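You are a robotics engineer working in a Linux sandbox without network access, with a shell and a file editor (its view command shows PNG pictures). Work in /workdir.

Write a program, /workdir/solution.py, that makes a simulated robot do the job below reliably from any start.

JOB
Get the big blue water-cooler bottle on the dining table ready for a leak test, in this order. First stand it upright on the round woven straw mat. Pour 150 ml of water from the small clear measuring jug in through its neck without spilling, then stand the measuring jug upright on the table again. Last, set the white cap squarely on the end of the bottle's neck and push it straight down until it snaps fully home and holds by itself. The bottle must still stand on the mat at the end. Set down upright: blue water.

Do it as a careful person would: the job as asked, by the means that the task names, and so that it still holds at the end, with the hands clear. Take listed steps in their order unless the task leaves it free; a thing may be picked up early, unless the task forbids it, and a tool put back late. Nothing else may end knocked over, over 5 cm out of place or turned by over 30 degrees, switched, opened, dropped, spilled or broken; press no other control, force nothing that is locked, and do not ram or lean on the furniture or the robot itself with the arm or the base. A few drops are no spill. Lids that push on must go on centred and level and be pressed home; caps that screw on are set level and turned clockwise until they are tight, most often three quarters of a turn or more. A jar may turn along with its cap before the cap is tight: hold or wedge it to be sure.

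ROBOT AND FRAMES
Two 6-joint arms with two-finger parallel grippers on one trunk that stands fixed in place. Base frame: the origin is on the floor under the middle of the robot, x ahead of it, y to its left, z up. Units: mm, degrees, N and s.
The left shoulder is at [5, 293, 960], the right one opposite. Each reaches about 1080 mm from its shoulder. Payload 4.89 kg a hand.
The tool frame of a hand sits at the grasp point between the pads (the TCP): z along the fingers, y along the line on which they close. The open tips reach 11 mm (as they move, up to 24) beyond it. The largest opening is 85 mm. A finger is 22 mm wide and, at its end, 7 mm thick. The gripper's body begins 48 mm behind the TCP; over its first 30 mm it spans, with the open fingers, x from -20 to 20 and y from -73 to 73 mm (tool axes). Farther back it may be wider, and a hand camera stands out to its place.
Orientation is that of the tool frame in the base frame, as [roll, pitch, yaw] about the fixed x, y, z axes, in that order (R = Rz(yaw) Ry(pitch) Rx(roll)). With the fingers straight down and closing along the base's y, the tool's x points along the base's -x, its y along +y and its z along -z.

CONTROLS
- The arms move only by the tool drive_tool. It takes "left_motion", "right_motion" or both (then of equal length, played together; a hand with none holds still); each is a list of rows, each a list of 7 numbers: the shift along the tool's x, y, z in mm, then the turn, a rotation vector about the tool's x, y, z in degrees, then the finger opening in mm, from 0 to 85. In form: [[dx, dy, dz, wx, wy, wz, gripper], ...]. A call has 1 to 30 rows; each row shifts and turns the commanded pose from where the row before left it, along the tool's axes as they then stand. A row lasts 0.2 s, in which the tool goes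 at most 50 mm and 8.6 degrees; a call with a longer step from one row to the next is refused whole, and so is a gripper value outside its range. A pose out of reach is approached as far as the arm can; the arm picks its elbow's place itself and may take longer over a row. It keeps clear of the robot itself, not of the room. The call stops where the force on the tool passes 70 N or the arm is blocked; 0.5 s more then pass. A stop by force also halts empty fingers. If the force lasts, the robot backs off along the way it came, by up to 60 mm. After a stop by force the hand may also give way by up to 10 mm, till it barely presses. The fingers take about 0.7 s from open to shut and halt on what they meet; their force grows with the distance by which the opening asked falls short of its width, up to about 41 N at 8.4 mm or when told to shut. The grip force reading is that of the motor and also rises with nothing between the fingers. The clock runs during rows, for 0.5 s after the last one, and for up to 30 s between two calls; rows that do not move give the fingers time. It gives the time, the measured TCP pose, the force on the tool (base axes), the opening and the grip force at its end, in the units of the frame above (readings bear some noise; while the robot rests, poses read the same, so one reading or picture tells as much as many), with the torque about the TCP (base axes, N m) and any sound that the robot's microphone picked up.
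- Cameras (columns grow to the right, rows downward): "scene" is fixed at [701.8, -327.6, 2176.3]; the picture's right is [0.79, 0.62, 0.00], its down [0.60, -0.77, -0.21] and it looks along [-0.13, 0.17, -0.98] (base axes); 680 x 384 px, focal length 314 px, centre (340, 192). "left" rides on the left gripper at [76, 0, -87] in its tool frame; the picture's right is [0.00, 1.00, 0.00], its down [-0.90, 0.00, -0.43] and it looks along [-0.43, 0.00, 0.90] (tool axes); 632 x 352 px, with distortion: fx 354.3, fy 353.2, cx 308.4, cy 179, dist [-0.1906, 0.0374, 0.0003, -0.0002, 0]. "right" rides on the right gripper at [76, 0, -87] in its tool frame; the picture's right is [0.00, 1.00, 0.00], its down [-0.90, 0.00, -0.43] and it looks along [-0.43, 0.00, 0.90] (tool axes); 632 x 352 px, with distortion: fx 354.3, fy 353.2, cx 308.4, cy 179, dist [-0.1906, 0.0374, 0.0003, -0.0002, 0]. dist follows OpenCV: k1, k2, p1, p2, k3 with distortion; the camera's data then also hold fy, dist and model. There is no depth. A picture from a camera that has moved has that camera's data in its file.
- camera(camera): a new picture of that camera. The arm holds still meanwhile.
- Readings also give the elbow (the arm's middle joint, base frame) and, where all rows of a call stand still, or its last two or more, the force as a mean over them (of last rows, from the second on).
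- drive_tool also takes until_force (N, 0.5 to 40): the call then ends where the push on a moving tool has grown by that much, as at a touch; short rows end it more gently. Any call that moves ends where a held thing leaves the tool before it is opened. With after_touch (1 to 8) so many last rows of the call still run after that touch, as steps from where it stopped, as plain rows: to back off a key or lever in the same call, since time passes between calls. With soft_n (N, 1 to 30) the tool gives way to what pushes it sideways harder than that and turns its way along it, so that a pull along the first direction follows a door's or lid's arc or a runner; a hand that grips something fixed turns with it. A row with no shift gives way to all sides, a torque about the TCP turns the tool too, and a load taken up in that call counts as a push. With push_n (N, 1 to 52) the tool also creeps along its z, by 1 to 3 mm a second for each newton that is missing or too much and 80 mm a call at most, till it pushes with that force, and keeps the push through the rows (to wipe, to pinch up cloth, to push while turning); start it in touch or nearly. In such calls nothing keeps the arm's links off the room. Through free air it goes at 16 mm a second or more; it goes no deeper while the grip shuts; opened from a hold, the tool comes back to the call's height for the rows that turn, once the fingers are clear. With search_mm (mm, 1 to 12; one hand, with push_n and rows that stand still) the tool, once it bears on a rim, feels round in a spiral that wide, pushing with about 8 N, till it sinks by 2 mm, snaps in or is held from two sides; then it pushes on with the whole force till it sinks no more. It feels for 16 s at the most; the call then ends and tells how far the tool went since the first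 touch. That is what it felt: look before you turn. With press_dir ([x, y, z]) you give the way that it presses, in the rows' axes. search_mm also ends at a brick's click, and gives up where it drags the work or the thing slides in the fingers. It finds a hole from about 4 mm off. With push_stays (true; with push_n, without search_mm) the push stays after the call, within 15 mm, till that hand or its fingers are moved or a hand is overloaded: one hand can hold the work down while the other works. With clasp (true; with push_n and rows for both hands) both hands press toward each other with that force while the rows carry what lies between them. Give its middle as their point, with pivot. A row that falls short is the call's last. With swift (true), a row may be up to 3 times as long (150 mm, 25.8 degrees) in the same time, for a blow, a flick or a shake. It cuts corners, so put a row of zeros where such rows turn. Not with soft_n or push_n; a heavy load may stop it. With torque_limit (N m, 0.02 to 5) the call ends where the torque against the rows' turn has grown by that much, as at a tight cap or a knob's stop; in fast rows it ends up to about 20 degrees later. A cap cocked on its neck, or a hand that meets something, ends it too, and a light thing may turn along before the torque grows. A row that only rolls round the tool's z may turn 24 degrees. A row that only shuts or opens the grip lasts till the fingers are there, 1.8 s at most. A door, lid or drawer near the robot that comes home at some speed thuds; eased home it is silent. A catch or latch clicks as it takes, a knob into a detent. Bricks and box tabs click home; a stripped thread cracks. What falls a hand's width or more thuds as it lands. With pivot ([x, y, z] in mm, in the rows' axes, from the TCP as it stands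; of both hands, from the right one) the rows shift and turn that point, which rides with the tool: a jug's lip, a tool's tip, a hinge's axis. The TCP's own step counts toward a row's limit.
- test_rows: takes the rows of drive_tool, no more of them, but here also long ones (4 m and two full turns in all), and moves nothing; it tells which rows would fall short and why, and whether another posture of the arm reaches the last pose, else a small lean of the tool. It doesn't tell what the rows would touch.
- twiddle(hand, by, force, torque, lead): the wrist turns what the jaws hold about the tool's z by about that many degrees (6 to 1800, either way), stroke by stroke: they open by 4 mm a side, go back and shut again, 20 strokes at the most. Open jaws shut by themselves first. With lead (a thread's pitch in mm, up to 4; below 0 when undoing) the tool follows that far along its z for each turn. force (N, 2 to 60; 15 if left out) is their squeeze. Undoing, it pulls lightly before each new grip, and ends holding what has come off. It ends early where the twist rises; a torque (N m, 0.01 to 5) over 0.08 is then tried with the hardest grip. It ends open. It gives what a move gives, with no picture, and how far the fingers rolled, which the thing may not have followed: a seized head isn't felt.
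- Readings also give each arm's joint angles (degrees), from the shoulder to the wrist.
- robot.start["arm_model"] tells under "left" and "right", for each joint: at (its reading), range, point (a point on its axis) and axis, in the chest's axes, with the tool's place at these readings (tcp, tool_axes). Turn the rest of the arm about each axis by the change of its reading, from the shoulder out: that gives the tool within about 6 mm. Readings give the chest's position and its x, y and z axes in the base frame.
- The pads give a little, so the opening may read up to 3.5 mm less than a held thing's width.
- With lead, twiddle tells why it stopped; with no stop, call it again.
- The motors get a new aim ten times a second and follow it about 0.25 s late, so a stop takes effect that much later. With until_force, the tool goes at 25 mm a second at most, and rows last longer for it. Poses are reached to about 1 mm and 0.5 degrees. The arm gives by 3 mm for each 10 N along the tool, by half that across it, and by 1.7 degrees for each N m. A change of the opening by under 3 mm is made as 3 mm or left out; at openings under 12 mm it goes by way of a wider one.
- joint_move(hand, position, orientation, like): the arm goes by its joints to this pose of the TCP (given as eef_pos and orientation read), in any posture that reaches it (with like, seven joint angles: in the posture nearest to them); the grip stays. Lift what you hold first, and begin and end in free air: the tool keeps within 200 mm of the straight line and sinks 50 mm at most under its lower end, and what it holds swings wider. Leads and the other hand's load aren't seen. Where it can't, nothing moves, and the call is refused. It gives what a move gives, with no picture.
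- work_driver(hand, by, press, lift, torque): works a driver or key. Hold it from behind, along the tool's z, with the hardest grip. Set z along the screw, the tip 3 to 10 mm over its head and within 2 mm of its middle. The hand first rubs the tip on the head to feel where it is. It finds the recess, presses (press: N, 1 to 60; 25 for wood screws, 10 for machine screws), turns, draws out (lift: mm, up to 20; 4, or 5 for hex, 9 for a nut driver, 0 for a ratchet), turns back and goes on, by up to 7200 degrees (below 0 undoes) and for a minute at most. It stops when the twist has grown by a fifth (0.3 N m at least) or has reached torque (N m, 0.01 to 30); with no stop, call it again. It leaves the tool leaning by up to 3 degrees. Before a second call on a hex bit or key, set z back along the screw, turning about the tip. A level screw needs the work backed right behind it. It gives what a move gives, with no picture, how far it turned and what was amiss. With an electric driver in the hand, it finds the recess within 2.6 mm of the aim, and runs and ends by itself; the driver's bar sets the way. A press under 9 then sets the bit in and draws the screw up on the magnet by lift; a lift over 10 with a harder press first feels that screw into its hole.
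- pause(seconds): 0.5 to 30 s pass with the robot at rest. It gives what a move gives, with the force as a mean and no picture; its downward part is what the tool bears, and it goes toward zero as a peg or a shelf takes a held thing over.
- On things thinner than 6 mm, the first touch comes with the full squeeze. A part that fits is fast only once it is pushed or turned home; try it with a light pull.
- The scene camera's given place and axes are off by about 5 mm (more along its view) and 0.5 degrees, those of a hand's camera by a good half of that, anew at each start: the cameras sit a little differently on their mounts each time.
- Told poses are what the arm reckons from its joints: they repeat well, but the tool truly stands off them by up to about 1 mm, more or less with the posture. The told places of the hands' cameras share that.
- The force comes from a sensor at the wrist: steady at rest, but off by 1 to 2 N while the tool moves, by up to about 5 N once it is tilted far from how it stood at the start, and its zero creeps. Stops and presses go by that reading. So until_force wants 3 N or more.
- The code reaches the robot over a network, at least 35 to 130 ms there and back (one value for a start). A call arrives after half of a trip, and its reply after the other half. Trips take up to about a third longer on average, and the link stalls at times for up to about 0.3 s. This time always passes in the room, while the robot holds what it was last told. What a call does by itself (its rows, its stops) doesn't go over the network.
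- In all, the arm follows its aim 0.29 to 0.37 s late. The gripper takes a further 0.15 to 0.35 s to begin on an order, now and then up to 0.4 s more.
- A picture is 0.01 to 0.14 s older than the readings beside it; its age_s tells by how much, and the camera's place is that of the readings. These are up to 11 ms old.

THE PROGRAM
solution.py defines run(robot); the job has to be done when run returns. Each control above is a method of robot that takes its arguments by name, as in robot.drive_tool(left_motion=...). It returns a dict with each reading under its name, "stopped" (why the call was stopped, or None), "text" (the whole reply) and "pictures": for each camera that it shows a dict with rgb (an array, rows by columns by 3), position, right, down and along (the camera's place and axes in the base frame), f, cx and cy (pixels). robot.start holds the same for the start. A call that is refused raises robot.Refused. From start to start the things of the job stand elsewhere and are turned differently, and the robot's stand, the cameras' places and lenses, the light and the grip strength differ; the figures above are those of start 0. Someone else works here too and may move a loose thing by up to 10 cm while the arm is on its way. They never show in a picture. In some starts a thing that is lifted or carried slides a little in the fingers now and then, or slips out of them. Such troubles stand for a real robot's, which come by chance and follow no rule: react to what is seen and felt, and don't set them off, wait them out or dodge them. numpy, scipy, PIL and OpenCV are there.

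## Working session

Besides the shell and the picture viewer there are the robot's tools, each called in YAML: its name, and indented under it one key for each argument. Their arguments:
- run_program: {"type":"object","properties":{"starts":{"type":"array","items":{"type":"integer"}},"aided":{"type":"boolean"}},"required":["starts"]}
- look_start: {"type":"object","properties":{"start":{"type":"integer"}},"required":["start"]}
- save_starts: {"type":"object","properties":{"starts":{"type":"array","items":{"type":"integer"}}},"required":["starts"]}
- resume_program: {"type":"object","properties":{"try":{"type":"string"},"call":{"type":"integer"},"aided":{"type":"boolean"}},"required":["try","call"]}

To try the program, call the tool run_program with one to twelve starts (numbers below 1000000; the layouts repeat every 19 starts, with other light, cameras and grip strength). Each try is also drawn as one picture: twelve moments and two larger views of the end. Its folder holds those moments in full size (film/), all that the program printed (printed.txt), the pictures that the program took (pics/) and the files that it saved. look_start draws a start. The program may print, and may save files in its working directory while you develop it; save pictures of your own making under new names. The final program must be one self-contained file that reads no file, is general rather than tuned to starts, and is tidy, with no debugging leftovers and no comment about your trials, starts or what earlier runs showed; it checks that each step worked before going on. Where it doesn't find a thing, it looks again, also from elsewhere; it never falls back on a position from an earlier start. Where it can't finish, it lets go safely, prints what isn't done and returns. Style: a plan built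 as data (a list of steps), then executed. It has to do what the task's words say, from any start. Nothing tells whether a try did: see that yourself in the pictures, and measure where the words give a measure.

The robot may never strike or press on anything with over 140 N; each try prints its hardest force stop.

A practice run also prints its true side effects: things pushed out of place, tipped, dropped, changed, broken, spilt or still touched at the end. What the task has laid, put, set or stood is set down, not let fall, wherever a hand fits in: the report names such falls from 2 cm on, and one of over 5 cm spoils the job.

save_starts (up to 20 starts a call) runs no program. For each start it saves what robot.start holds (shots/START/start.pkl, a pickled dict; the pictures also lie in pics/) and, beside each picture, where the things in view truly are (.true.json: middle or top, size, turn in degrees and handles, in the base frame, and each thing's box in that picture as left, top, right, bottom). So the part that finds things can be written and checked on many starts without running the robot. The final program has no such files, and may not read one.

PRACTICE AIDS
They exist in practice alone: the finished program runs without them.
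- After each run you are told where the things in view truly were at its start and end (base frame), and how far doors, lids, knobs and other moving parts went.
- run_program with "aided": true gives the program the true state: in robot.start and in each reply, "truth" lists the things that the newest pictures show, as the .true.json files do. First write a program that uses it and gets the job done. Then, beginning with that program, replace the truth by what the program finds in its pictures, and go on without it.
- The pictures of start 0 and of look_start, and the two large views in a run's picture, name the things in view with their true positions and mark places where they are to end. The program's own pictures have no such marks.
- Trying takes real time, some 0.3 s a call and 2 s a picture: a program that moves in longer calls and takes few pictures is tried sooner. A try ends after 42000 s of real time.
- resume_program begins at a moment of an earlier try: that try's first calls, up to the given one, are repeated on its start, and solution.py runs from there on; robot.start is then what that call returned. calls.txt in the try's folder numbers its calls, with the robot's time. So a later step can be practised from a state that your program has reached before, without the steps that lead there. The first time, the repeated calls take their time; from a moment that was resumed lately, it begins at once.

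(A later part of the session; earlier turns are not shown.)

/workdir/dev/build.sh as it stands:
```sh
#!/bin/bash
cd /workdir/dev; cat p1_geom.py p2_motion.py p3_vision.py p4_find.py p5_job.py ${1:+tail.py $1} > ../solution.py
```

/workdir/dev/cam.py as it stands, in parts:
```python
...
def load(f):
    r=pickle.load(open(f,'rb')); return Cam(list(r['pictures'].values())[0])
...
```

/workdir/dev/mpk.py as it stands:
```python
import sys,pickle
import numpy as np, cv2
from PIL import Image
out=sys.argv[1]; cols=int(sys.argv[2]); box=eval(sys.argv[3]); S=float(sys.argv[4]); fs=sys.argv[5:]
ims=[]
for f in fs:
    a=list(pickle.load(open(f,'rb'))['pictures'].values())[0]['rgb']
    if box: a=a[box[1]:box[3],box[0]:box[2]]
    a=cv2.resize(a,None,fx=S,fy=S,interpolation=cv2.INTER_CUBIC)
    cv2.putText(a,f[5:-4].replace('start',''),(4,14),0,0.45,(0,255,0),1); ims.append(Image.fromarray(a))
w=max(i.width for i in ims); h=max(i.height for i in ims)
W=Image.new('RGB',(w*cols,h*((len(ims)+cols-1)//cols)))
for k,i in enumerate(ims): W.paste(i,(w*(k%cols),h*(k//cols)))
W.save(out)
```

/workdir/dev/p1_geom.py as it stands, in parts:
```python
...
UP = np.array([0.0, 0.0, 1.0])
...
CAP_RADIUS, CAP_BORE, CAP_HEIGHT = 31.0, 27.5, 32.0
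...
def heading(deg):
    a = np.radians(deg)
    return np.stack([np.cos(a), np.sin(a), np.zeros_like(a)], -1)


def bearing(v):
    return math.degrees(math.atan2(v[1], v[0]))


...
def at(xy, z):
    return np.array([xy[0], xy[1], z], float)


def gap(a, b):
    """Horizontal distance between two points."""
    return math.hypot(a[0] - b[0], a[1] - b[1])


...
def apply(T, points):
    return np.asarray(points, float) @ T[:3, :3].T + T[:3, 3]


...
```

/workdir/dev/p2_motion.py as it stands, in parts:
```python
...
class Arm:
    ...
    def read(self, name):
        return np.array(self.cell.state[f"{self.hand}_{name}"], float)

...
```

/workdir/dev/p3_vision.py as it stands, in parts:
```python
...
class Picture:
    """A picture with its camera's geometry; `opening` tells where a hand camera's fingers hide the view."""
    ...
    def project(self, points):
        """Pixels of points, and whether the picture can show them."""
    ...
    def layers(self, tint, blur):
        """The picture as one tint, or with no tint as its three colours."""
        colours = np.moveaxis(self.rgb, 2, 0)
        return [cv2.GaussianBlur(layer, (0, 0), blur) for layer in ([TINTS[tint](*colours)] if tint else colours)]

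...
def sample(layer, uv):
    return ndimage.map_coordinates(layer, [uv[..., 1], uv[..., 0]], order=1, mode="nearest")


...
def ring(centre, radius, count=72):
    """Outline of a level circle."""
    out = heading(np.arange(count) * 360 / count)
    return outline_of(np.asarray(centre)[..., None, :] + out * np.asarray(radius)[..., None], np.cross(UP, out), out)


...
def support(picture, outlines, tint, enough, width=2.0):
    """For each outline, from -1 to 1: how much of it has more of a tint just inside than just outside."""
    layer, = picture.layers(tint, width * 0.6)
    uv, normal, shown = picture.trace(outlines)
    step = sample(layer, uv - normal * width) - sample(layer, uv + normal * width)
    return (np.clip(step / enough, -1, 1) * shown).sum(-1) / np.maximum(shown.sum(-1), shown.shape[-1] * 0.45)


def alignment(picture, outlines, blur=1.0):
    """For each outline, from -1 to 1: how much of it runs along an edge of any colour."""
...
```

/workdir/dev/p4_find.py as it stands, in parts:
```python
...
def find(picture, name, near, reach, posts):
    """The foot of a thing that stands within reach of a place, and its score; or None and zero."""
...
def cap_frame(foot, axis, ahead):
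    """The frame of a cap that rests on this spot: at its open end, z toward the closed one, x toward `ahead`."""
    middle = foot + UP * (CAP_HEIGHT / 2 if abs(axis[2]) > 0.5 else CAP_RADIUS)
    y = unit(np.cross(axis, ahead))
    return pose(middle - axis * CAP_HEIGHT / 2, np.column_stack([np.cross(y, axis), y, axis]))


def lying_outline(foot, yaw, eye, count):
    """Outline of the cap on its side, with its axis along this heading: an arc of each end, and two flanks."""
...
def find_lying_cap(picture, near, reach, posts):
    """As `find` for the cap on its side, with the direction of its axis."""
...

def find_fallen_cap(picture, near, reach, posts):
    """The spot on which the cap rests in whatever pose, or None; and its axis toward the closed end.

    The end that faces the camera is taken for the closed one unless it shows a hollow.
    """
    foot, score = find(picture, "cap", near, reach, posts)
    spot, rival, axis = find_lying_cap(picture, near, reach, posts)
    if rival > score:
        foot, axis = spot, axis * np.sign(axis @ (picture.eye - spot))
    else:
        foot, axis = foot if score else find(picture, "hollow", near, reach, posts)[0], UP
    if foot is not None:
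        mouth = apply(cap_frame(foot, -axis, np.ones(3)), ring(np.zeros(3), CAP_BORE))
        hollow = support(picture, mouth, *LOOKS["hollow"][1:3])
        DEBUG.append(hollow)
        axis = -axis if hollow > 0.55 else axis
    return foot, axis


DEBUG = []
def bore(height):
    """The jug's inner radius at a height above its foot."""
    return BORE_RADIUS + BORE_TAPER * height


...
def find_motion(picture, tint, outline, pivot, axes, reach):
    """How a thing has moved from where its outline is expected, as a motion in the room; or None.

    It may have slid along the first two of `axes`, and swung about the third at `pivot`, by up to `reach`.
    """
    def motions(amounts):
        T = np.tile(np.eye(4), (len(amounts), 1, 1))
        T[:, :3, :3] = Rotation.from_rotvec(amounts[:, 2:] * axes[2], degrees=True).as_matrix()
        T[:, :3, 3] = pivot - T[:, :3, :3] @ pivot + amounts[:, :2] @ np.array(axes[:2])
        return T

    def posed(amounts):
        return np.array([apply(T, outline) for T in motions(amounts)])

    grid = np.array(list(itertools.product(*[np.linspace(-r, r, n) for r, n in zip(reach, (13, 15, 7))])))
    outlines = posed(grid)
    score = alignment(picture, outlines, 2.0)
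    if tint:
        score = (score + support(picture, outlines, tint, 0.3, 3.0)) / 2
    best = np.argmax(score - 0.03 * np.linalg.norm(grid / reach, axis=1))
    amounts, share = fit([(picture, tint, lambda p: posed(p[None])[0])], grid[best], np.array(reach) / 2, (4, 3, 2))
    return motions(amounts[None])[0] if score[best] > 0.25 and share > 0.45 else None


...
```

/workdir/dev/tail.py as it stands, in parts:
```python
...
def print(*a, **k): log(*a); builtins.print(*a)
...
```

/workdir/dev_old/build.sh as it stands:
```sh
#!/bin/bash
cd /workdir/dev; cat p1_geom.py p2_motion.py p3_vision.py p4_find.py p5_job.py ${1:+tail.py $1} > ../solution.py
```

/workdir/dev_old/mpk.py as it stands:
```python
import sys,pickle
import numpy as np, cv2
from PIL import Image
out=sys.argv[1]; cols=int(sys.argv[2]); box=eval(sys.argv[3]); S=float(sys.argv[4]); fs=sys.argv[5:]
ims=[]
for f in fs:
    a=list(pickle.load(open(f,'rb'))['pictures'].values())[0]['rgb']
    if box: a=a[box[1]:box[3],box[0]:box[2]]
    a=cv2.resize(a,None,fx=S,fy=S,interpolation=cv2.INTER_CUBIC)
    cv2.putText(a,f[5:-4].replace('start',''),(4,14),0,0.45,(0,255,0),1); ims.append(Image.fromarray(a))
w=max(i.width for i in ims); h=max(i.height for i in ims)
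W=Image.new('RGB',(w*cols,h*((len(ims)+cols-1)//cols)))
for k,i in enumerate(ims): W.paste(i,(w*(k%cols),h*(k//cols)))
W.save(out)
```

```bash
cd /workdir; for d in runs/04[678]*; do echo $d; cut -c1-220 $d/log.txt; done
```

```text
runs/046_start138
      fallen 2 27.4 None [0. 0. 1.] [] truth ([757.0, 26.0, 786.0], 90, -71.0)
      fallen 3 37.6 [744.6   7.9 755. ] [-0.9 -0.3 -0. ] [-0.06] truth None
      fallen 4 43.7 [755.3  25.7 755. ] [-0.9 -0.3 -0. ] [-0.08] truth ([757.0, 26.0, 786.0], 90, -71.0)
      fallen 5 55.1 None [0. 0. 1.] [] truth ([757.0, 26.0, 786.0], 90, -71.0)
      fallen 6 58.2 None [0. 0. 1.] [] truth ([757.0, 26.0, 786.0], 90, -71.0)
      fallen 7 69.2 [744.6   8.  755. ] [-0.9 -0.3 -0. ] [-0.06] truth None
      fallen 8 79.8 None [0. 0. 1.] [] truth ([757.0, 26.0, 786.0], 90, -71.0)
      fallen 9 82.9 None [0. 0. 1.] [] truth ([757.0, 26.0, 786.0], 90, -71.0)
      fallen 10 93.9 [744.6   7.9 755. ] [-0.9 -0.3 -0. ] [-0.06] truth None
      fallen 11 104.5 None [0. 0. 1.] [] truth ([757.0, 26.0, 786.0], 90, -71.0)
      fallen 12 107.6 None [0. 0. 1.] [] truth ([757.0, 26.0, 786.0], 90, -71.0)
      fallen 13 118.5 [744.6   8.  755. ] [-0.9 -0.3 -0. ] [-0.06] truth None
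trouble the cap was not seen clearly
      fallen 14 129.2 None [0. 0. 1.] [] truth ([757.0, 26.0, 786.0], 90, -71.0)
      fallen 15 132.3 None [0. 0. 1.] [] truth ([757.0, 26.0, 786.0], 90, -71.0)
      fallen 16 143.3 [744.6   7.9 755. ] [-0.9 -0.3 -0. ] [-0.06] truth None
      fallen 17 154.0 None [0. 0. 1.] [] truth ([757.0, 26.0, 786.0], 90, -71.0)
      fallen 18 157.0 None [0. 0. 1.] [] truth ([757.0, 26.0, 786.0], 90, -71.0)
      fallen 19 167.9 [744.6   8.  755. ] [-0.9 -0.3 -0. ] [-0.06] truth None
      fallen 20 178.7 None [0. 0. 1.] [] truth ([757.0, 26.0, 786.0], 90, -71.0)
      fallen 21 181.7 None [0. 0. 1.] [] truth ([757.0, 26.0, 786.0], 90, -71.0)
      fallen 22 192.6 [744.6   7.9 755. ] [-0.9 -0.3 -0. ] [-0.06] truth None
trouble the cap was not seen clearly
      fallen 23 203.3 None [0. 0. 1.] [] truth ([757.0, 26.0, 786.0], 90, -71.0)
      fallen 24 206.3 None [0. 0. 1.] [] truth ([757.0, 26.0, 786.0], 90, -71.0)
      fallen 25 217.3 [744.6   8.  755. ] [-0.9 -0.3 -0. ] [-0.06] truth None
      fallen 26 228.0 None [0. 0. 1.] [] truth ([757.0, 26.0, 786.0], 90, -71.0)
      fallen 27 231.0 None [0. 0. 1.] [] truth ([757.0, 26.0, 786.0], 90, -71.0)
      fallen 28 242.0 [744.6   7.9 755. ] [-0.9 -0.3 -0. ] [-0.06] truth None
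      fallen 29 252.6 None [0. 0. 1.] [] truth ([757.0, 26.0, 786.0], 90, -71.0)
      fallen 30 255.7 None [0. 0. 1.] [] truth ([757.0, 26.0, 786.0], 90, -71.0)
      fallen 31 266.7 [744.6   7.9 755. ] [-0.9 -0.3 -0. ] [-0.06] truth None
trouble the cap was not seen clearly
      fallen 32 277.3 None [0. 0. 1.] [] truth ([757.0, 26.0, 786.0], 90, -71.0)
      fallen 33 280.4 None [0. 0. 1.] [] truth ([757.0, 26.0, 786.0], 90, -71.0)
      fallen 34 291.4 [744.6   8.  755. ] [-0.9 -0.3 -0. ] [-0.06] truth None
      fallen 35 302.0 None [0. 0. 1.] [] truth ([757.0, 26.0, 786.0], 90, -71.0)
      fallen 36 305.1 None [0. 0. 1.] [] truth ([757.0, 26.0, 786.0], 90, -71.0)
      fallen 37 316.1 [744.6   8.  755. ] [-0.9 -0.3 -0. ] [-0.06] truth None
      fallen 38 326.9 None [0. 0. 1.] [] truth ([757.0, 26.0, 786.0], 90, -71.0)
      fallen 39 329.9 None [0. 0. 1.] [] truth ([757.0, 26.0, 786.0], 90, -71.0)
      fallen 40 340.9 [744.6   7.9 755. ] [-0.9 -0.3 -0. ] [-0.06] truth None
trouble the cap was not seen clearly
      fallen 41 351.6 None [0. 0. 1.] [] truth ([757.0, 26.0, 786.0], 90, -71.0)
      fallen 42 354.7 None [0. 0. 1.] [] truth ([757.0, 26.0, 786.0], 90, -71.0)
      fallen 43 365.6 [744.6   8.  755. ] [-0.9 -0.3 -0. ] [-0.06] truth None
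      fallen 44 376.3 None [0. 0. 1.] [] truth ([757.0, 26.0, 786.0], 90, -71.0)
      fallen 45 379.4 None [0. 0. 1.] [] truth ([757.0, 26.0, 786.0], 90, -71.0)
      fallen 46 390.3 [744.6   7.9 755. ] [-0.9 -0.3 -0. ] [-0.06] truth None
      fallen 47 401.0 None [0. 0. 1.] [] truth ([757.0, 26.0, 786.0], 90, -71.0)
      fallen 48 404.1 None [0. 0. 1.] [] truth ([757.0, 26.0, 786.0], 90, -71.0)
      fallen 49 415.1 [744.6   8.  755. ] [-0.9 -0.3 -0. ] [-0.06] truth None
trouble the cap was not seen clearly
   cap None
runs/047_start126
      fallen 2 42.5 [735.2 250.8 755. ] [0. 0. 1.] [-0.77] truth ([732.0, 260.0, 771.0], 180, -154.0)
      fallen 3 47.0 [729.6 258.5 755. ] [-0. -0. -1.] [0.98] truth ([732.0, 260.0, 771.0], 180, -154.0)
      fallen 4 50.0 [729.5 258.4 755. ] [-0. -0. -1.] [0.97] truth ([732.0, 260.0, 771.0], 180, -154.0)
       69.3 ["stopped in row 11 (left hand): the force on the tool changed by as much as was asked; the commanded pose now lies on the row's line, as far along as the tool got"]
      put 73.0 [849. 197. 755.] [-0.3 -1.   0. ]
      fallen 5 81.7 None [0. 0. 1.] [] truth ([843.0, 200.0, 786.0], 89, 163.0)
      fallen 6 91.6 None [0. 0. 1.] [] truth ([843.0, 200.0, 786.0], 89, 163.0)
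      fallen 7 100.9 [833.7 208.4 755. ] [-0.2 -1.  -0. ] [-0.35] truth None
      fallen 8 106.6 None [0. 0. 1.] [] truth ([843.0, 200.0, 786.0], 89, 163.0)
      fallen 9 109.6 None [0. 0. 1.] [] truth ([843.0, 200.0, 786.0], 89, 163.0)
      fallen 10 115.7 [833.7 208.4 755. ] [-0.2 -1.  -0. ] [-0.35] truth None
      fallen 11 121.4 None [0. 0. 1.] [] truth ([843.0, 200.0, 786.0], 89, 163.0)
      fallen 12 124.4 None [0. 0. 1.] [] truth ([843.0, 200.0, 786.0], 89, 163.0)
      fallen 13 130.4 [833.7 208.4 755. ] [-0.2 -1.  -0. ] [-0.35] truth None
trouble the cap was not seen clearly
      fallen 14 136.1 None [0. 0. 1.] [] truth ([843.0, 200.0, 786.0], 89, 163.0)
      fallen 15 139.1 None [0. 0. 1.] [] truth ([843.0, 200.0, 786.0], 89, 163.0)
      fallen 16 145.1 [833.7 208.3 755. ] [-0.2 -1.  -0. ] [-0.35] truth None
      fallen 17 150.8 None [0. 0. 1.] [] truth ([843.0, 200.0, 786.0], 89, 163.0)
      fallen 18 153.8 None [0. 0. 1.] [] truth ([843.0, 200.0, 786.0], 89, 163.0)
      fallen 19 159.9 [833.7 208.3 755. ] [-0.2 -1.  -0. ] [-0.35] truth None
      fallen 20 165.6 None [0. 0. 1.] [] truth ([843.0, 200.0, 786.0], 89, 163.0)
      fallen 21 168.6 None [0. 0. 1.] [] truth ([843.0, 200.0, 786.0], 89, 163.0)
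      fallen 22 174.6 [833.7 208.4 755. ] [-0.2 -1.  -0. ] [-0.35] truth None
trouble the cap was not seen clearly
      fallen 23 180.3 None [0. 0. 1.] [] truth ([843.0, 200.0, 786.0], 89, 163.0)
      fallen 24 183.3 None [0. 0. 1.] [] truth ([843.0, 200.0, 786.0], 89, 163.0)
      fallen 25 189.3 [833.8 208.4 755. ] [-0.2 -1.  -0. ] [-0.35] truth None
      fallen 26 195.0 None [0. 0. 1.] [] truth ([843.0, 200.0, 786.0], 89, 163.0)
      fallen 27 198.0 None [0. 0. 1.] [] truth ([843.0, 200.0, 786.0], 89, 163.0)
      fallen 28 204.0 [833.7 208.4 755. ] [-0.2 -1.  -0. ] [-0.35] truth None
      fallen 29 209.7 None [0. 0. 1.] [] truth ([843.0, 200.0, 786.0], 89, 163.0)
      fallen 30 212.7 None [0. 0. 1.] [] truth ([843.0, 200.0, 786.0], 89, 163.0)
      fallen 31 218.7 [833.7 208.3 755. ] [-0.2 -1.  -0. ] [-0.35] truth None
trouble the cap was not seen clearly
      fallen 32 224.4 None [0. 0. 1.] [] truth ([843.0, 200.0, 786.0], 89, 163.0)
      fallen 33 227.5 None [0. 0. 1.] [] truth ([843.0, 200.0, 786.0], 89, 163.0)
      fallen 34 233.6 [833.6 208.4 755. ] [-0.2 -1.  -0. ] [-0.35] truth None
      fallen 35 239.3 None [0. 0. 1.] [] truth ([843.0, 200.0, 786.0], 89, 163.0)
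      fallen 36 242.2 None [0. 0. 1.] [] truth ([843.0, 200.0, 786.0], 89, 163.0)
      fallen 37 248.2 [833.7 208.3 755. ] [-0.2 -1.  -0. ] [-0.35] truth None
      fallen 38 253.9 None [0. 0. 1.] [] truth ([843.0, 200.0, 786.0], 89, 163.0)
      fallen 39 256.9 None [0. 0. 1.] [] truth ([843.0, 200.0, 786.0], 89, 163.0)
      fallen 40 263.0 [833.7 208.3 755. ] [-0.2 -1.  -0. ] [-0.35] truth None
trouble the cap was not seen clearly
      fallen 41 268.8 None [0. 0. 1.] [] truth ([843.0, 200.0, 786.0], 89, 163.0)
      fallen 42 271.8 None [0. 0. 1.] [] truth ([843.0, 200.0, 786.0], 89, 163.0)
      fallen 43 277.8 [833.7 208.3 755. ] [-0.2 -1.  -0. ] [-0.35] truth None
      fallen 44 283.5 None [0. 0. 1.] [] truth ([843.0, 200.0, 786.0], 89, 163.0)
      fallen 45 286.5 None [0. 0. 1.] [] truth ([843.0, 200.0, 786.0], 89, 163.0)
      fallen 46 292.5 [833.8 208.3 755. ] [-0.2 -1.  -0. ] [-0.35] truth None
      fallen 47 298.2 None [0. 0. 1.] [] truth ([843.0, 200.0, 786.0], 89, 163.0)
      fallen 48 301.2 None [0. 0. 1.] [] truth ([843.0, 200.0, 786.0], 89, 163.0)
      fallen 49 307.1 [833.7 208.4 755. ] [-0.2 -1.  -0. ] [-0.35] truth None
trouble the cap was not seen clearly
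   cap None
runs/048_start29
      fallen 2 63.3 None [0. 0. 1.] [] truth None
      fallen 3 73.8 [1026.2  379.6  755. ] [-0. -0. -1.] [1.0] truth None
      fallen 4 79.7 [1034.1  379.7  755. ] [-0. -0. -1.] [1.0] truth ([1035.0, 382.0, 772.0], 180, -116.0)
      fallen 5 86.3 [1035.8  386.   755. ] [-0. -0. -1.] [0.9] truth ([1035.0, 382.0, 772.0], 180, -116.0)
       106.7 ["stopped in row 11 (left hand): the force on the tool changed by as much as was asked; the commanded pose now lies on the row's line, as far along as the tool got"]
      put 110.4 [849. 197. 755.] [ 0.3  1.  -0. ]
      fallen 6 114.9 None [0. 0. 1.] [] truth ([848.0, 194.0, 786.0], 90, 165.0)
      fallen 7 124.6 None [0. 0. 1.] [] truth ([848.0, 194.0, 786.0], 90, 165.0)
      fallen 8 130.7 [842.8 190.8 755. ] [0. 0. 1.] [-1.0] truth None
      fallen 9 136.4 None [0. 0. 1.] [] truth ([848.0, 194.0, 786.0], 90, 165.0)
      fallen 10 139.9 None [0. 0. 1.] [] truth ([848.0, 194.0, 786.0], 90, 165.0)
      fallen 11 145.8 [842.9 190.7 755. ] [0. 0. 1.] [-1.0] truth None
      fallen 12 155.9 None [0. 0. 1.] [] truth ([848.0, 194.0, 786.0], 90, 165.0)
      fallen 13 159.8 None [0. 0. 1.] [] truth ([848.0, 194.0, 786.0], 90, 165.0)
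      fallen 14 169.7 [842.9 190.7 755. ] [0. 0. 1.] [-1.0] truth None
trouble the cap was not seen clearly
      fallen 15 175.3 None [0. 0. 1.] [] truth ([848.0, 194.0, 786.0], 90, 165.0)
      fallen 16 178.5 None [0. 0. 1.] [] truth ([848.0, 194.0, 786.0], 90, 165.0)
      fallen 17 184.4 [842.9 190.7 755. ] [0. 0. 1.] [-1.0] truth None
      fallen 18 191.4 None [0. 0. 1.] [] truth ([848.0, 194.0, 786.0], 90, 165.0)
      fallen 19 196.1 None [0. 0. 1.] [] truth ([848.0, 194.0, 786.0], 90, 165.0)
      fallen 20 206.4 [842.9 190.8 755. ] [0. 0. 1.] [-1.0] truth None
      fallen 21 212.2 None [0. 0. 1.] [] truth ([848.0, 194.0, 786.0], 90, 165.0)
      fallen 22 215.1 None [0. 0. 1.] [] truth ([848.0, 194.0, 786.0], 90, 165.0)
      fallen 23 221.2 [842.8 190.8 755. ] [0. 0. 1.] [-1.0] truth None
trouble the cap was not seen clearly
      fallen 24 227.0 None [0. 0. 1.] [] truth ([848.0, 194.0, 786.0], 90, 165.0)
      fallen 25 229.9 None [0. 0. 1.] [] truth ([848.0, 194.0, 786.0], 90, 165.0)
      fallen 26 236.0 [842.8 190.7 755. ] [0. 0. 1.] [-1.0] truth None
      fallen 27 241.8 None [0. 0. 1.] [] truth ([848.0, 194.0, 786.0], 90, 165.0)
      fallen 28 244.7 None [0. 0. 1.] [] truth ([848.0, 194.0, 786.0], 90, 165.0)
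      fallen 29 250.8 [842.9 190.8 755. ] [0. 0. 1.] [-1.0] truth None
      fallen 30 256.6 None [0. 0. 1.] [] truth ([848.0, 194.0, 786.0], 90, 165.0)
      fallen 31 259.5 None [0. 0. 1.] [] truth ([848.0, 194.0, 786.0], 90, 165.0)
      fallen 32 265.6 [842.8 190.8 755. ] [0. 0. 1.] [-1.0] truth None
trouble the cap was not seen clearly
      fallen 33 271.4 None [0. 0. 1.] [] truth ([848.0, 194.0, 786.0], 90, 165.0)
      fallen 34 274.3 None [0. 0. 1.] [] truth ([848.0, 194.0, 786.0], 90, 165.0)
      fallen 35 280.3 [842.9 190.7 755. ] [0. 0. 1.] [-1.0] truth None
      fallen 36 286.1 None [0. 0. 1.] [] truth ([848.0, 194.0, 786.0], 90, 165.0)
      fallen 37 289.0 None [0. 0. 1.] [] truth ([848.0, 194.0, 786.0], 90, 165.0)
      fallen 38 295.2 [842.9 190.8 755. ] [0. 0. 1.] [-1.0] truth None
      fallen 39 301.0 None [0. 0. 1.] [] truth ([848.0, 194.0, 786.0], 90, 165.0)
      fallen 40 303.9 None [0. 0. 1.] [] truth ([848.0, 194.0, 786.0], 90, 165.0)
      fallen 41 310.0 [842.8 190.7 755. ] [0. 0. 1.] [-1.0] truth None
trouble the cap was not seen clearly
      fallen 42 315.8 None [0. 0. 1.] [] truth ([848.0, 194.0, 786.0], 90, 165.0)
      fallen 43 318.7 None [0. 0. 1.] [] truth ([848.0, 194.0, 786.0], 90, 165.0)
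      fallen 44 324.8 [842.9 190.7 755. ] [0. 0. 1.] [-1.0] truth None
      fallen 45 330.6 None [0. 0. 1.] [] truth ([848.0, 194.0, 786.0], 90, 165.0)
      fallen 46 333.5 None [0. 0. 1.] [] truth ([848.0, 194.0, 786.0], 90, 165.0)
      fallen 47 339.6 [842.8 190.8 755. ] [0. 0. 1.] [-1.0] truth None
      fallen 48 345.4 None [0. 0. 1.] [] truth ([848.0, 194.0, 786.0], 90, 165.0)
      fallen 49 348.3 None [0. 0. 1.] [] truth ([848.0, 194.0, 786.0], 90, 165.0)
      fallen 50 354.4 [842.8 190.8 755. ] [0. 0. 1.] [-1.0] truth None
trouble the cap was not seen clearly
   cap None
```

```bash
cd /workdir; python3 dev/mpk.py /tmp/m1.png 3 None 0.9 runs/046_start138/v0[256]*.pkl runs/047_start126/v0[256]*.pkl runs/048_start29/v0[5-7]*.pkl
```

```text
(no output)
```

View /tmp/m1.png

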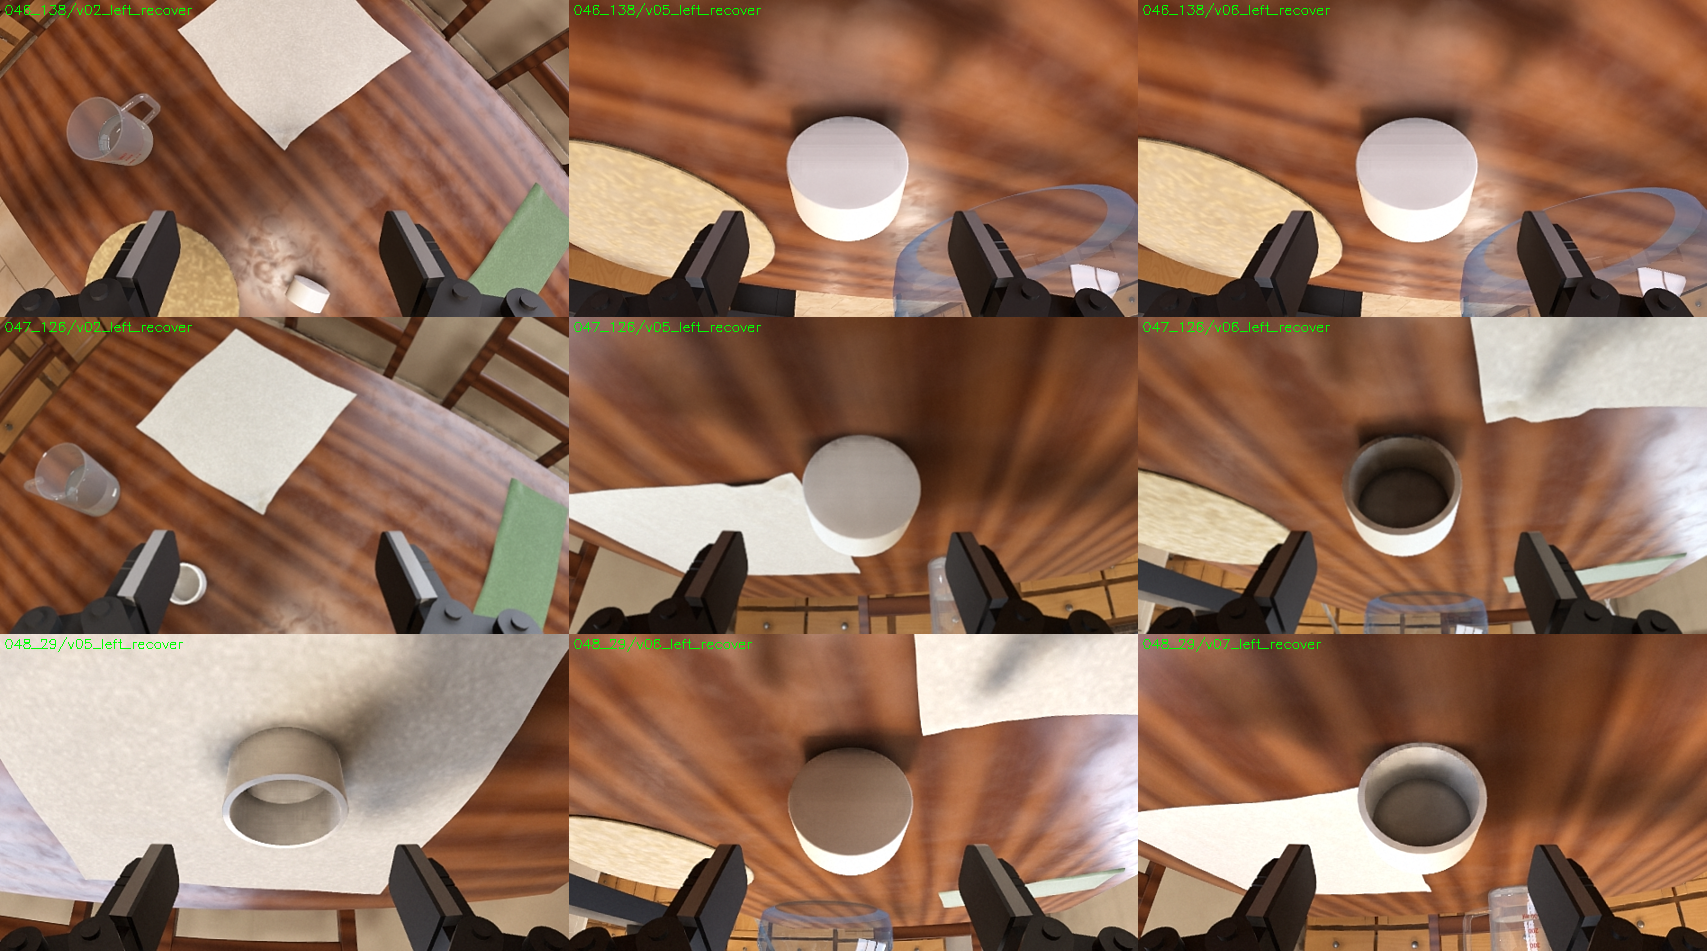

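```bash
cd /workdir/dev; python3 - <<'EOF'
def sub(f, a, b):
    s = open(f).read()
    assert s.count(a) == 1, (f, a, s.count(a))
    open(f, 'w').write(s.replace(a, b))
s = open('p4_find.py').read()
a = s.index('def find_fallen_cap('); b = s.index('def bore(height)')
new = '''def facing_end(picture, foot, axis, radius):
    """A ring on the end of the resting cap that faces the camera, and the direction in which that end faces."""
    facing = axis * np.sign(axis @ (picture.eye - foot))
    return apply(cap_frame(foot, -facing, np.ones(3)), ring(np.zeros(3), radius)), facing


def closed_end(picture, foot, axis):
    """The cap's axis toward its closed end: that is the end in view, unless this shows a mouth."""
    mouth, facing = facing_end(picture, foot, axis, CAP_BORE)
    DEBUG.append(alignment(picture, mouth))
    return -facing if alignment(picture, mouth) > 0.4 else facing


def find_fallen_cap(picture, near, reach, posts):
    """The spot on which the cap rests in whatever pose, and its axis toward the closed end; or None."""
    (foot, score), axis = find(picture, "cap", near, reach, posts), UP
    spot, rival, along = find_lying_cap(picture, near, reach, posts)
    if rival > score:
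        foot, axis = spot, along
    elif foot is None:
        foot, _ = find(picture, "hollow", near, reach, posts)
    return None if foot is None else (foot, closed_end(picture, foot, axis))


def follow_lying_cap(picture, foot, axis):
    """The same for a cap that was seen lying here and now shows its end, which may be in deep shade."""
    outline = np.concatenate([lying_outline(foot, bearing(axis), picture.eye, 48),
                              facing_end(picture, foot, axis, CAP_RADIUS)[0]])
    motion = find_motion(picture, None, outline, foot, (axis, np.cross(UP, axis), UP), (12, 14, 12))
    if motion is None:
        return None
    foot = apply(motion, foot)
    return foot, closed_end(picture, foot, motion[:3, :3] @ axis)


DEBUG = []
'''
open('p4_find.py', 'w').write(s[:a] + new + s[b:])
EOF
./build.sh; cat > /workdir/ana/fall2.py <<'EOF'
import sys, pickle, glob, time, numpy as np
sys.path.insert(0, '/workdir'); import solution as S
np.set_printoptions(precision=2, suppress=True)
def thing(tr, n):
    l = [t for t in (tr or []) if n in t['name']]
    return l[0] if l else None
rng = np.random.default_rng(0)
for f in sys.argv[1:]:
    d = pickle.load(open(f, 'rb')); cam, data = list(d['pictures'].items())[0]
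    p = S.Picture(data, opening=80.0)
    t = thing(d['truth'], ' cap')
    if not t: continue
    near = S.at(t['centre'], S.TABLE)
    S.DEBUG[:] = []
    r = S.find_fallen_cap(p, near + [12, -9, 0], 125, ())
    out = f"gen {r and (round(S.gap(r[0], near)), r[1])} {np.array(S.DEBUG)}"
    if 80 < t['tilt'] < 100:
        for k in range(3):
            S.DEBUG[:] = []
            r = S.follow_lying_cap(p, near + np.r_[rng.uniform(-8, 8, 2), 0], S.heading(t['yaw'] + 90 + rng.uniform(-8, 8)))
            out += f" | {r and (round(S.gap(r[0], near)), round(S.bearing(r[1])))} {np.array(S.DEBUG)}"
    print(f[5:-4].replace('start', ''), t['tilt'], t['yaw'], out)
EOF
cd /workdir; python3 ana/fall2.py runs/04[345]*/v*near*.pkl runs/04[678]*/v0[2-9]_left* runs/037_start13[56]/v0[2-4]_left* runs/037_start13[56]/v2[27]_left*
```

```text
043_138/v02_left_near0_90 90 -71.0 gen (2, array([-0.94, -0.33, -0.  ])) [0.41] | (2, 19) [0.39] | (2, -161) [0.36] | (2, 19) [0.39]
043_138/v03_left_near-90_65 90 -71.0 gen (2, array([-0.94, -0.33, -0.  ])) [0.8] | (2, -161) [0.81] | (2, -161) [0.81] | (2, -161) [0.81]
043_138/v04_left_near0_65 90 -71.0 gen (2, array([0.94, 0.33, 0.  ])) [0.88] | (2, 19) [0.88] | (2, 19) [0.88] | (2, 19) [0.89]
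043_138/v05_left_near20_70 90 -71.0 gen (2, array([0.94, 0.33, 0.  ])) [0.86] | (2, 19) [0.86] | (2, 19) [0.86] | (2, 19) [0.86]
044_126/v02_left_near0_90 180 -154.0 gen (3, array([-0., -0., -1.])) [0.96]
044_126/v03_left_near-90_65 180 -154.0 gen (3, array([-0., -0., -1.])) [0.97]
044_126/v04_left_near0_65 180 -154.0 gen (3, array([-0., -0., -1.])) [0.97]
044_126/v05_left_near90_65 180 -154.0 gen (2, array([-0., -0., -1.])) [0.95]
044_126/v06_left_near20_70 180 -154.0 gen (3, array([-0., -0., -1.])) [0.96]
045_29/v02_left_near0_90 180 -116.0 gen (3, array([-0., -0., -1.])) [0.91]
045_29/v03_left_near-90_65 180 -116.0 gen (3, array([-0., -0., -1.])) [0.9]
045_29/v04_left_near0_65 180 -116.0 gen (2, array([-0., -0., -1.])) [0.9]
045_29/v05_left_near90_65 180 -116.0 gen (2, array([-0., -0., -1.])) [0.87]
045_29/v06_left_near20_70 180 -116.0 gen (2, array([-0., -0., -1.])) [0.92]
046_138/v02_left_recover 90 -71.0 gen (3, array([-0.94, -0.33, -0.  ])) [0.65] | (3, -161) [0.65] | (3, -161) [0.65] | (3, -161) [0.65]
046_138/v04_left_recover 90 -71.0 gen (2, array([0.94, 0.33, 0.  ])) [0.96] | (2, 19) [0.96] | (2, 19) [0.96] | (2, 19) [0.96]
046_138/v05_left_recover 90 -71.0 gen None [] | (3, 20) [0.14] | (3, 20) [0.14] | (3, 20) [0.14]
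046_138/v06_left_recover 90 -71.0 gen None [] | (3, 20) [0.14] | (3, 20) [0.14] | (3, 20) [0.14]
046_138/v08_left_recover 90 -71.0 gen (4, array([0.95, 0.33, 0.  ])) [0.08] | (3, 20) [0.1] | (3, 20) [0.1] | (3, 20) [0.1]
046_138/v09_left_recover 90 -71.0 gen (3, array([0.95, 0.32, 0.  ])) [0.12] | (3, 20) [0.12] | (3, 20) [0.12] | (3, 20) [0.12]
047_126/v02_left_recover 180 -154.0 gen (10, array([-0., -0., -1.])) [0.75]
047_126/v03_left_recover 180 -154.0 gen (3, array([-0., -0., -1.])) [0.97]
047_126/v04_left_recover 180 -154.0 gen (3, array([-0., -0., -1.])) [0.96]
047_126/v05_left_recover 89 163.0 gen None [] | (5, -105) [0.28] | (5, -106) [0.28] | (5, -105) [0.29]
047_126/v06_left_recover 89 163.0 gen None [] | None [] | (7, -105) [0.67] | (7, -106) [0.66]
047_126/v08_left_recover 89 163.0 gen None [] | (5, -105) [0.24] | (5, -105) [0.24] | (5, -105) [0.24]
047_126/v09_left_recover 89 163.0 gen None [] | (5, -105) [0.27] | (5, -105) [0.27] | (5, -105) [0.27]
048_29/v04_left_recover 180 -116.0 gen (2, array([-0., -0., -1.])) [0.94]
048_29/v05_left_recover 180 -116.0 gen (4, array([-0., -0., -1.])) [0.69]
048_29/v06_left_recover 90 165.0 gen None [] | None [] | (3, 70) [0.13] | None []
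048_29/v07_left_recover 90 165.0 gen None [] | (5, 70) [0.67] | (3, 80) [0.7] | (5, 70) [0.67]
048_29/v09_left_recover 90 165.0 gen None [] | (3, -104) [0.88] | (1, -104) [0.88] | (1, -104) [0.88]
037_135/v02_left_true_camera 0 90.0 gen (2, array([-0., -0., -1.])) [0.51]
037_135/v03_left_true_camera 0 90.0 gen (3, array([-0., -0., -1.])) [0.52]
037_135/v04_left_true_camera 0 90.0 gen (3, array([-0., -0., -1.])) [0.55]
037_136/v02_left_true_camera 0 90.0 gen (3, array([0., 0., 1.])) [0.19]
037_136/v03_left_true_camera 0 90.0 gen (1, array([0., 0., 1.])) [0.13]
037_136/v04_left_true_camera 0 90.0 gen (3, array([0., 0., 1.])) [0.27]
037_135/v22_left_take_cap 0 90.0 gen (3, array([0., 0., 1.])) [0.28]
037_136/v22_left_check_amount 0 90.0 gen None []
```

```bash
cd /workdir/dev; sed -i 's/    DEBUG.append(alignment(picture, mouth))/    DEBUG.extend([alignment(picture, mouth), support(picture, mouth, "shade", 0.12)])/' p4_find.py; ./build.sh; cd ..; sed -i 's/^    return motions(amounts\[None\])\[0\] if score\[best\]/    DEBUG.extend([score[best], share])\n&/' solution.py; python3 ana/fall2.py runs/043*/v*near*.pkl runs/04[678]*/v0[4-9]_left* runs/037_start13[56]/v0[2-4]_left* runs/037_start135/v2[27]_left* | cut -c1-230 | sed 's/array//; s/_left_recover//'
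```

```text
043_138/v02_left_near0_90 90 -71.0 gen (2, ([-0.94, -0.33, -0.  ])) [ 0.41 -0.38] | (2, 19) [ 0.76  0.68  0.39 -0.4 ] | (2, -161) [ 0.78  0.68  0.36 -0.35] | (2, 19) [ 0.78  0.68  0.39 -0.4 ]
043_138/v03_left_near-90_65 90 -71.0 gen (2, ([-0.94, -0.33, -0.  ])) [ 0.8  -0.29] | (2, -161) [ 0.8   0.79  0.81 -0.16] | (2, -161) [ 0.8   0.83  0.81 -0.16] | (2, -161) [ 0.82  0.82  0.81 -0.16]
043_138/v04_left_near0_65 90 -71.0 gen (2, ([0.94, 0.33, 0.  ])) [0.88 0.13] | (2, 19) [0.89 0.71 0.88 0.12] | (2, 19) [0.87 0.71 0.88 0.12] | (2, 19) [0.88 0.75 0.89 0.12]
043_138/v05_left_near20_70 90 -71.0 gen (2, ([0.94, 0.33, 0.  ])) [0.86 0.07] | (2, 19) [0.85 0.87 0.86 0.06] | (2, 19) [0.85 0.84 0.86 0.06] | (2, 19) [0.85 0.88 0.86 0.06]
046_138/v04 90 -71.0 gen (2, ([0.94, 0.33, 0.  ])) [ 0.96 -0.08] | (2, 19) [ 0.84  0.97  0.96 -0.08] | (2, 19) [ 0.84  0.97  0.96 -0.08] | (2, 19) [ 0.84  0.97  0.96 -0.08]
046_138/v05 90 -71.0 gen None [] | (3, 20) [ 0.93  0.64  0.14 -0.17] | (3, 20) [ 0.93  0.63  0.14 -0.17] | (3, 20) [ 0.93  0.62  0.14 -0.17]
046_138/v06 90 -71.0 gen None [] | (3, 20) [ 0.92  0.61  0.14 -0.16] | (3, 20) [ 0.92  0.62  0.14 -0.16] | (3, 20) [ 0.92  0.62  0.14 -0.16]
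046_138/v08 90 -71.0 gen (4, ([0.95, 0.33, 0.  ])) [ 0.08 -0.08] | (3, 20) [ 0.94  0.6   0.1  -0.11] | (3, 20) [ 0.93  0.61  0.1  -0.11] | (3, 20) [ 0.93  0.61  0.1  -0.11]
046_138/v09 90 -71.0 gen (3, ([0.95, 0.32, 0.  ])) [ 0.12 -0.13] | (3, 20) [ 0.94  0.62  0.12 -0.15] | (3, 20) [ 0.93  0.62  0.12 -0.15] | (3, 20) [ 0.93  0.61  0.12 -0.15]
047_126/v04 180 -154.0 gen (3, ([-0., -0., -1.])) [0.96 0.97]
047_126/v05 89 163.0 gen None [] | (5, -105) [ 0.92  0.8   0.29 -0.26] | (5, -105) [ 0.92  0.84  0.29 -0.26] | (5, -105) [ 0.92  0.77  0.29 -0.26]
047_126/v06 89 163.0 gen None [] | (3, -103) [0.68 0.46 0.83 0.24] | (3, -103) [0.76 0.51 0.83 0.25] | (6, -104) [0.79 0.48 0.67 0.87]
047_126/v08 89 163.0 gen None [] | (5, -105) [ 0.92  0.88  0.24 -0.17] | (5, -105) [ 0.91  0.88  0.24 -0.17] | (5, -105) [ 0.9   0.82  0.24 -0.17]
047_126/v09 89 163.0 gen None [] | (5, -105) [ 0.93  0.93  0.27 -0.19] | (5, -105) [ 0.9   0.77  0.27 -0.2 ] | (5, -106) [ 0.91  0.8   0.27 -0.2 ]
048_29/v04 180 -116.0 gen (2, ([-0., -0., -1.])) [0.94 1.  ]
048_29/v05 180 -116.0 gen (4, ([-0., -0., -1.])) [0.69 0.9 ]
048_29/v06 90 165.0 gen None [] | None [0.75 0.42] | None [0.72 0.33] | None [0.74 0.4 ]
048_29/v07 90 165.0 gen None [] | (5, 70) [ 0.89  0.53  0.67 -0.18] | (5, 71) [ 0.88  0.54  0.67 -0.17] | (5, 70) [ 0.89  0.53  0.67 -0.18]
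048_29/v09 90 165.0 gen None [] | (1, -104) [ 0.85  0.64  0.88 -0.11] | (1, -104) [ 0.82  0.64  0.88 -0.11] | (1, -104) [ 0.83  0.68  0.88 -0.11]
037_135/v02_left_true_camera 0 90.0 gen (2, ([-0., -0., -1.])) [ 0.51 -0.46]
037_135/v03_left_true_camera 0 90.0 gen (3, ([-0., -0., -1.])) [ 0.52 -0.44]
037_135/v04_left_true_camera 0 90.0 gen (3, ([-0., -0., -1.])) [ 0.55 -0.54]
037_136/v02_left_true_camera 0 90.0 gen (3, ([0., 0., 1.])) [ 0.19 -0.11]
037_136/v03_left_true_camera 0 90.0 gen (1, ([0., 0., 1.])) [ 0.13 -0.06]
037_136/v04_left_true_camera 0 90.0 gen (3, ([0., 0., 1.])) [ 0.27 -0.18]
037_135/v22_left_take_cap 0 90.0 gen (3, ([0., 0., 1.])) [ 0.28 -0.17]
```

```bash
cd /workdir/dev; python3 - <<'EOF'
def sub(f, a, b):
    s = open(f).read()
    assert s.count(a) == 1, (f, a, s.count(a))
    open(f, 'w').write(s.replace(a, b))
s = open('p4_find.py').read()
a = s.index('def facing_end('); b = s.index('def bore(height)')
new = '''def end_in_view(picture, foot, axis, radius):
    """A ring on the end of the resting cap that faces the camera, and the direction in which that end faces."""
    facing = axis * np.sign(axis @ (picture.eye - foot))
    return apply(cap_frame(foot, -facing, np.ones(3)), ring(np.zeros(3), radius)), facing


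def closed_end(picture, foot, axis):
    """The cap's axis toward its closed end: the end in view, unless that has a dark mouth or sharp shadows in it."""
    mouth, facing = end_in_view(picture, foot, axis, CAP_BORE)
    face, _ = end_in_view(picture, foot, axis, np.arange(2.0, CAP_BORE - 5)[:, None])
    slope = np.hypot(*np.gradient(picture.layers("shade", 1.5)[0]))
    sharp = np.percentile(sample(slope, picture.project(face[..., 0, :])[0]), 95)
    DEBUG.extend([sharp * 10, support(picture, mouth, "shade", 0.12)])
    return -facing if support(picture, mouth, "shade", 0.12) > 0.5 or sharp > 0.02 else facing


def find_fallen_cap(picture, near, reach, posts):
    """The spot on which the cap rests in whatever pose, and its axis toward the closed end; or None."""
    (foot, score), axis = find(picture, "cap", near, reach, posts), UP
    spot, rival, along = find_lying_cap(picture, near, reach, posts)
    if rival > score:
        foot, axis = spot, along
    elif foot is None:
        foot, _ = find(picture, "hollow", near, reach, posts)
    return None if foot is None else (foot, closed_end(picture, foot, axis))


def follow_lying_cap(picture, foot, axis):
    """The same for a cap that was seen lying here and now shows its end, which may be in deep shade."""
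    outline = np.concatenate([lying_outline(foot, bearing(axis), picture.eye, 48),
                              end_in_view(picture, foot, axis, CAP_RADIUS)[0]])
    motion = find_motion(picture, None, outline, foot, (axis, np.cross(UP, axis), UP), (12, 14, 12))
    if motion is None:
        return None
    foot = apply(motion, foot)
    return foot, closed_end(picture, foot, motion[:3, :3] @ axis)


DEBUG = []
'''
open('p4_find.py', 'w').write(s[:a] + new + s[b:])
sub('p4_find.py', "if score[best] > 0.25 and share > 0.45 else None", "if score[best] > (0.25 if share > 0.45 else 0.65) else None")
EOF
./build.sh; cd ..; python3 ana/fall2.py runs/043*/v*near*.pkl runs/04[678]*/v0[4-9]_left*  | cut -c1-150 | sed 's/array//; s/_left_recover//';  python3 ana/fall2.py runs/037_start1[34]*/v02_left* runs/037_start1[34]*/v2?_left_take_cap* | cut -c1-150 | sed 's/array//; s/_left_recover//'
```

```text
043_138/v02_left_near0_90 90 -71.0 gen (2, ([-0.94, -0.33, -0.  ])) [ 1.02 -0.38] | (2, -161) [ 0.82 -0.4 ] | (2, 19) [ 0.77 -0.35] | (2, -161) [
043_138/v03_left_near-90_65 90 -71.0 gen (2, ([-0.94, -0.33, -0.  ])) [ 2.07 -0.29] | (2, -161) [ 2.43 -0.16] | (2, -161) [ 2.42 -0.16] | (2, -16
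043_138/v04_left_near0_65 90 -71.0 gen (2, ([0.94, 0.33, 0.  ])) [0.93 0.13] | (2, 19) [0.93 0.12] | (2, 19) [0.92 0.12] | (2, 19) [0.93 0.12]
043_138/v05_left_near20_70 90 -71.0 gen (2, ([0.94, 0.33, 0.  ])) [0.9  0.07] | (2, 19) [0.91 0.06] | (2, 19) [0.91 0.06] | (2, 19) [0.91 0.06]
046_138/v04 90 -71.0 gen (2, ([0.94, 0.33, 0.  ])) [ 1.77 -0.08] | (2, 19) [ 1.78 -0.08] | (2, 19) [ 1.78 -0.08] | (2, 19) [ 1.78 -0
046_138/v05 90 -71.0 gen None [] | (3, 20) [ 0.07 -0.17] | (3, 20) [ 0.07 -0.17] | (3, 20) [ 0.07 -0.17]
046_138/v06 90 -71.0 gen None [] | (3, 20) [ 0.07 -0.16] | (3, 20) [ 0.07 -0.16] | (3, 20) [ 0.07 -0.16]
046_138/v08 90 -71.0 gen (4, ([0.95, 0.33, 0.  ])) [ 0.09 -0.08] | (3, 20) [ 0.09 -0.11] | (3, 20) [ 0.09 -0.11] | (3, 20) [ 0.09 -0
046_138/v09 90 -71.0 gen (3, ([0.95, 0.32, 0.  ])) [ 0.08 -0.13] | (3, 20) [ 0.08 -0.15] | (3, 20) [ 0.08 -0.15] | (3, 20) [ 0.08 -0
047_126/v04 180 -154.0 gen (3, ([-0., -0., -1.])) [0.37 0.97]
047_126/v05 89 163.0 gen None [] | (5, -105) [ 0.05 -0.26] | (5, -105) [ 0.05 -0.26] | (5, -105) [ 0.05 -0.26]
047_126/v06 89 163.0 gen None [] | (3, -103) [0.65 0.24] | (3, -103) [0.65 0.25] | (6, -104) [0.62 0.87]
047_126/v08 89 163.0 gen None [] | (5, -105) [ 0.06 -0.17] | (5, -105) [ 0.06 -0.17] | (5, -105) [ 0.06 -0.17]
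047_126/v09 89 163.0 gen None [] | (5, -105) [ 0.06 -0.19] | (5, -105) [ 0.06 -0.2 ] | (5, -106) [ 0.06 -0.2 ]
048_29/v04 180 -116.0 gen (2, ([-0., -0., -1.])) [0.8 1. ]
048_29/v05 180 -116.0 gen (4, ([-0., -0., -1.])) [0.4 0.9]
048_29/v06 90 165.0 gen None [] | (3, 68) [ 0.14 -0.21] | (4, 88) [ 0.13 -0.25] | (3, 69) [ 0.14 -0.2 ]
048_29/v07 90 165.0 gen None [] | (5, 70) [ 0.64 -0.18] | (5, 71) [ 0.63 -0.17] | (5, 70) [ 0.64 -0.18]
048_29/v09 90 165.0 gen None [] | (1, -104) [ 1.54 -0.11] | (1, -104) [ 1.54 -0.11] | (1, -104) [ 1.52 -0.11]
037_134/v02_left_true_camera 0 90.0 gen (4, ([0., 0., 1.])) [ 0.01 -0.08]
037_135/v02_left_true_camera 0 90.0 gen (2, ([0., 0., 1.])) [ 0.04 -0.46]
037_136/v02_left_true_camera 0 90.0 gen (3, ([0., 0., 1.])) [ 0.04 -0.11]
037_137/v02_left_true_camera 0 90.0 gen (5, ([0., 0., 1.])) [0.03 0.02]
037_139/v02_left_true_camera 0 90.0 gen (6, ([0., 0., 1.])) [ 0.03 -0.2 ]
037_141/v02_left_true_camera 0 90.0 gen (4, ([0., 0., 1.])) [ 0.02 -0.24]
037_146/v02_left_true_camera 0 90.0 gen (4, ([0., 0., 1.])) [ 0.05 -0.01]
037_134/v24_left_take_cap 0 105.0 gen (6, ([0., 0., 1.])) [ 0.01 -0.  ]
037_135/v22_left_take_cap 0 90.0 gen (3, ([0., 0., 1.])) [ 0.03 -0.17]
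037_135/v23_left_take_cap 176 -164.0 gen (9, ([-0., -0., -1.])) [0.78 0.98]
037_135/v24_left_take_cap 176 -164.0 gen None []
037_136/v24_left_take_cap 0 90.0 gen (3, ([0., 0., 1.])) [ 0.01 -0.02]
037_136/v25_left_take_cap 180 93.0 gen (4, ([-0., -0., -1.])) [1.08 1.  ]
037_137/v24_left_take_cap 0 75.0 gen (2, ([0., 0., 1.])) [0.01 0.01]
037_139/v22_left_take_cap 0 90.0 gen (5, ([0., 0., 1.])) [ 0.   -0.09]
037_141/v24_left_take_cap 0 75.0 gen (5, ([0., 0., 1.])) [ 0.01 -0.11]
037_146/v24_left_take_cap 0 134.0 gen (2, ([0., 0., 1.])) [0.04 0.  ]
```

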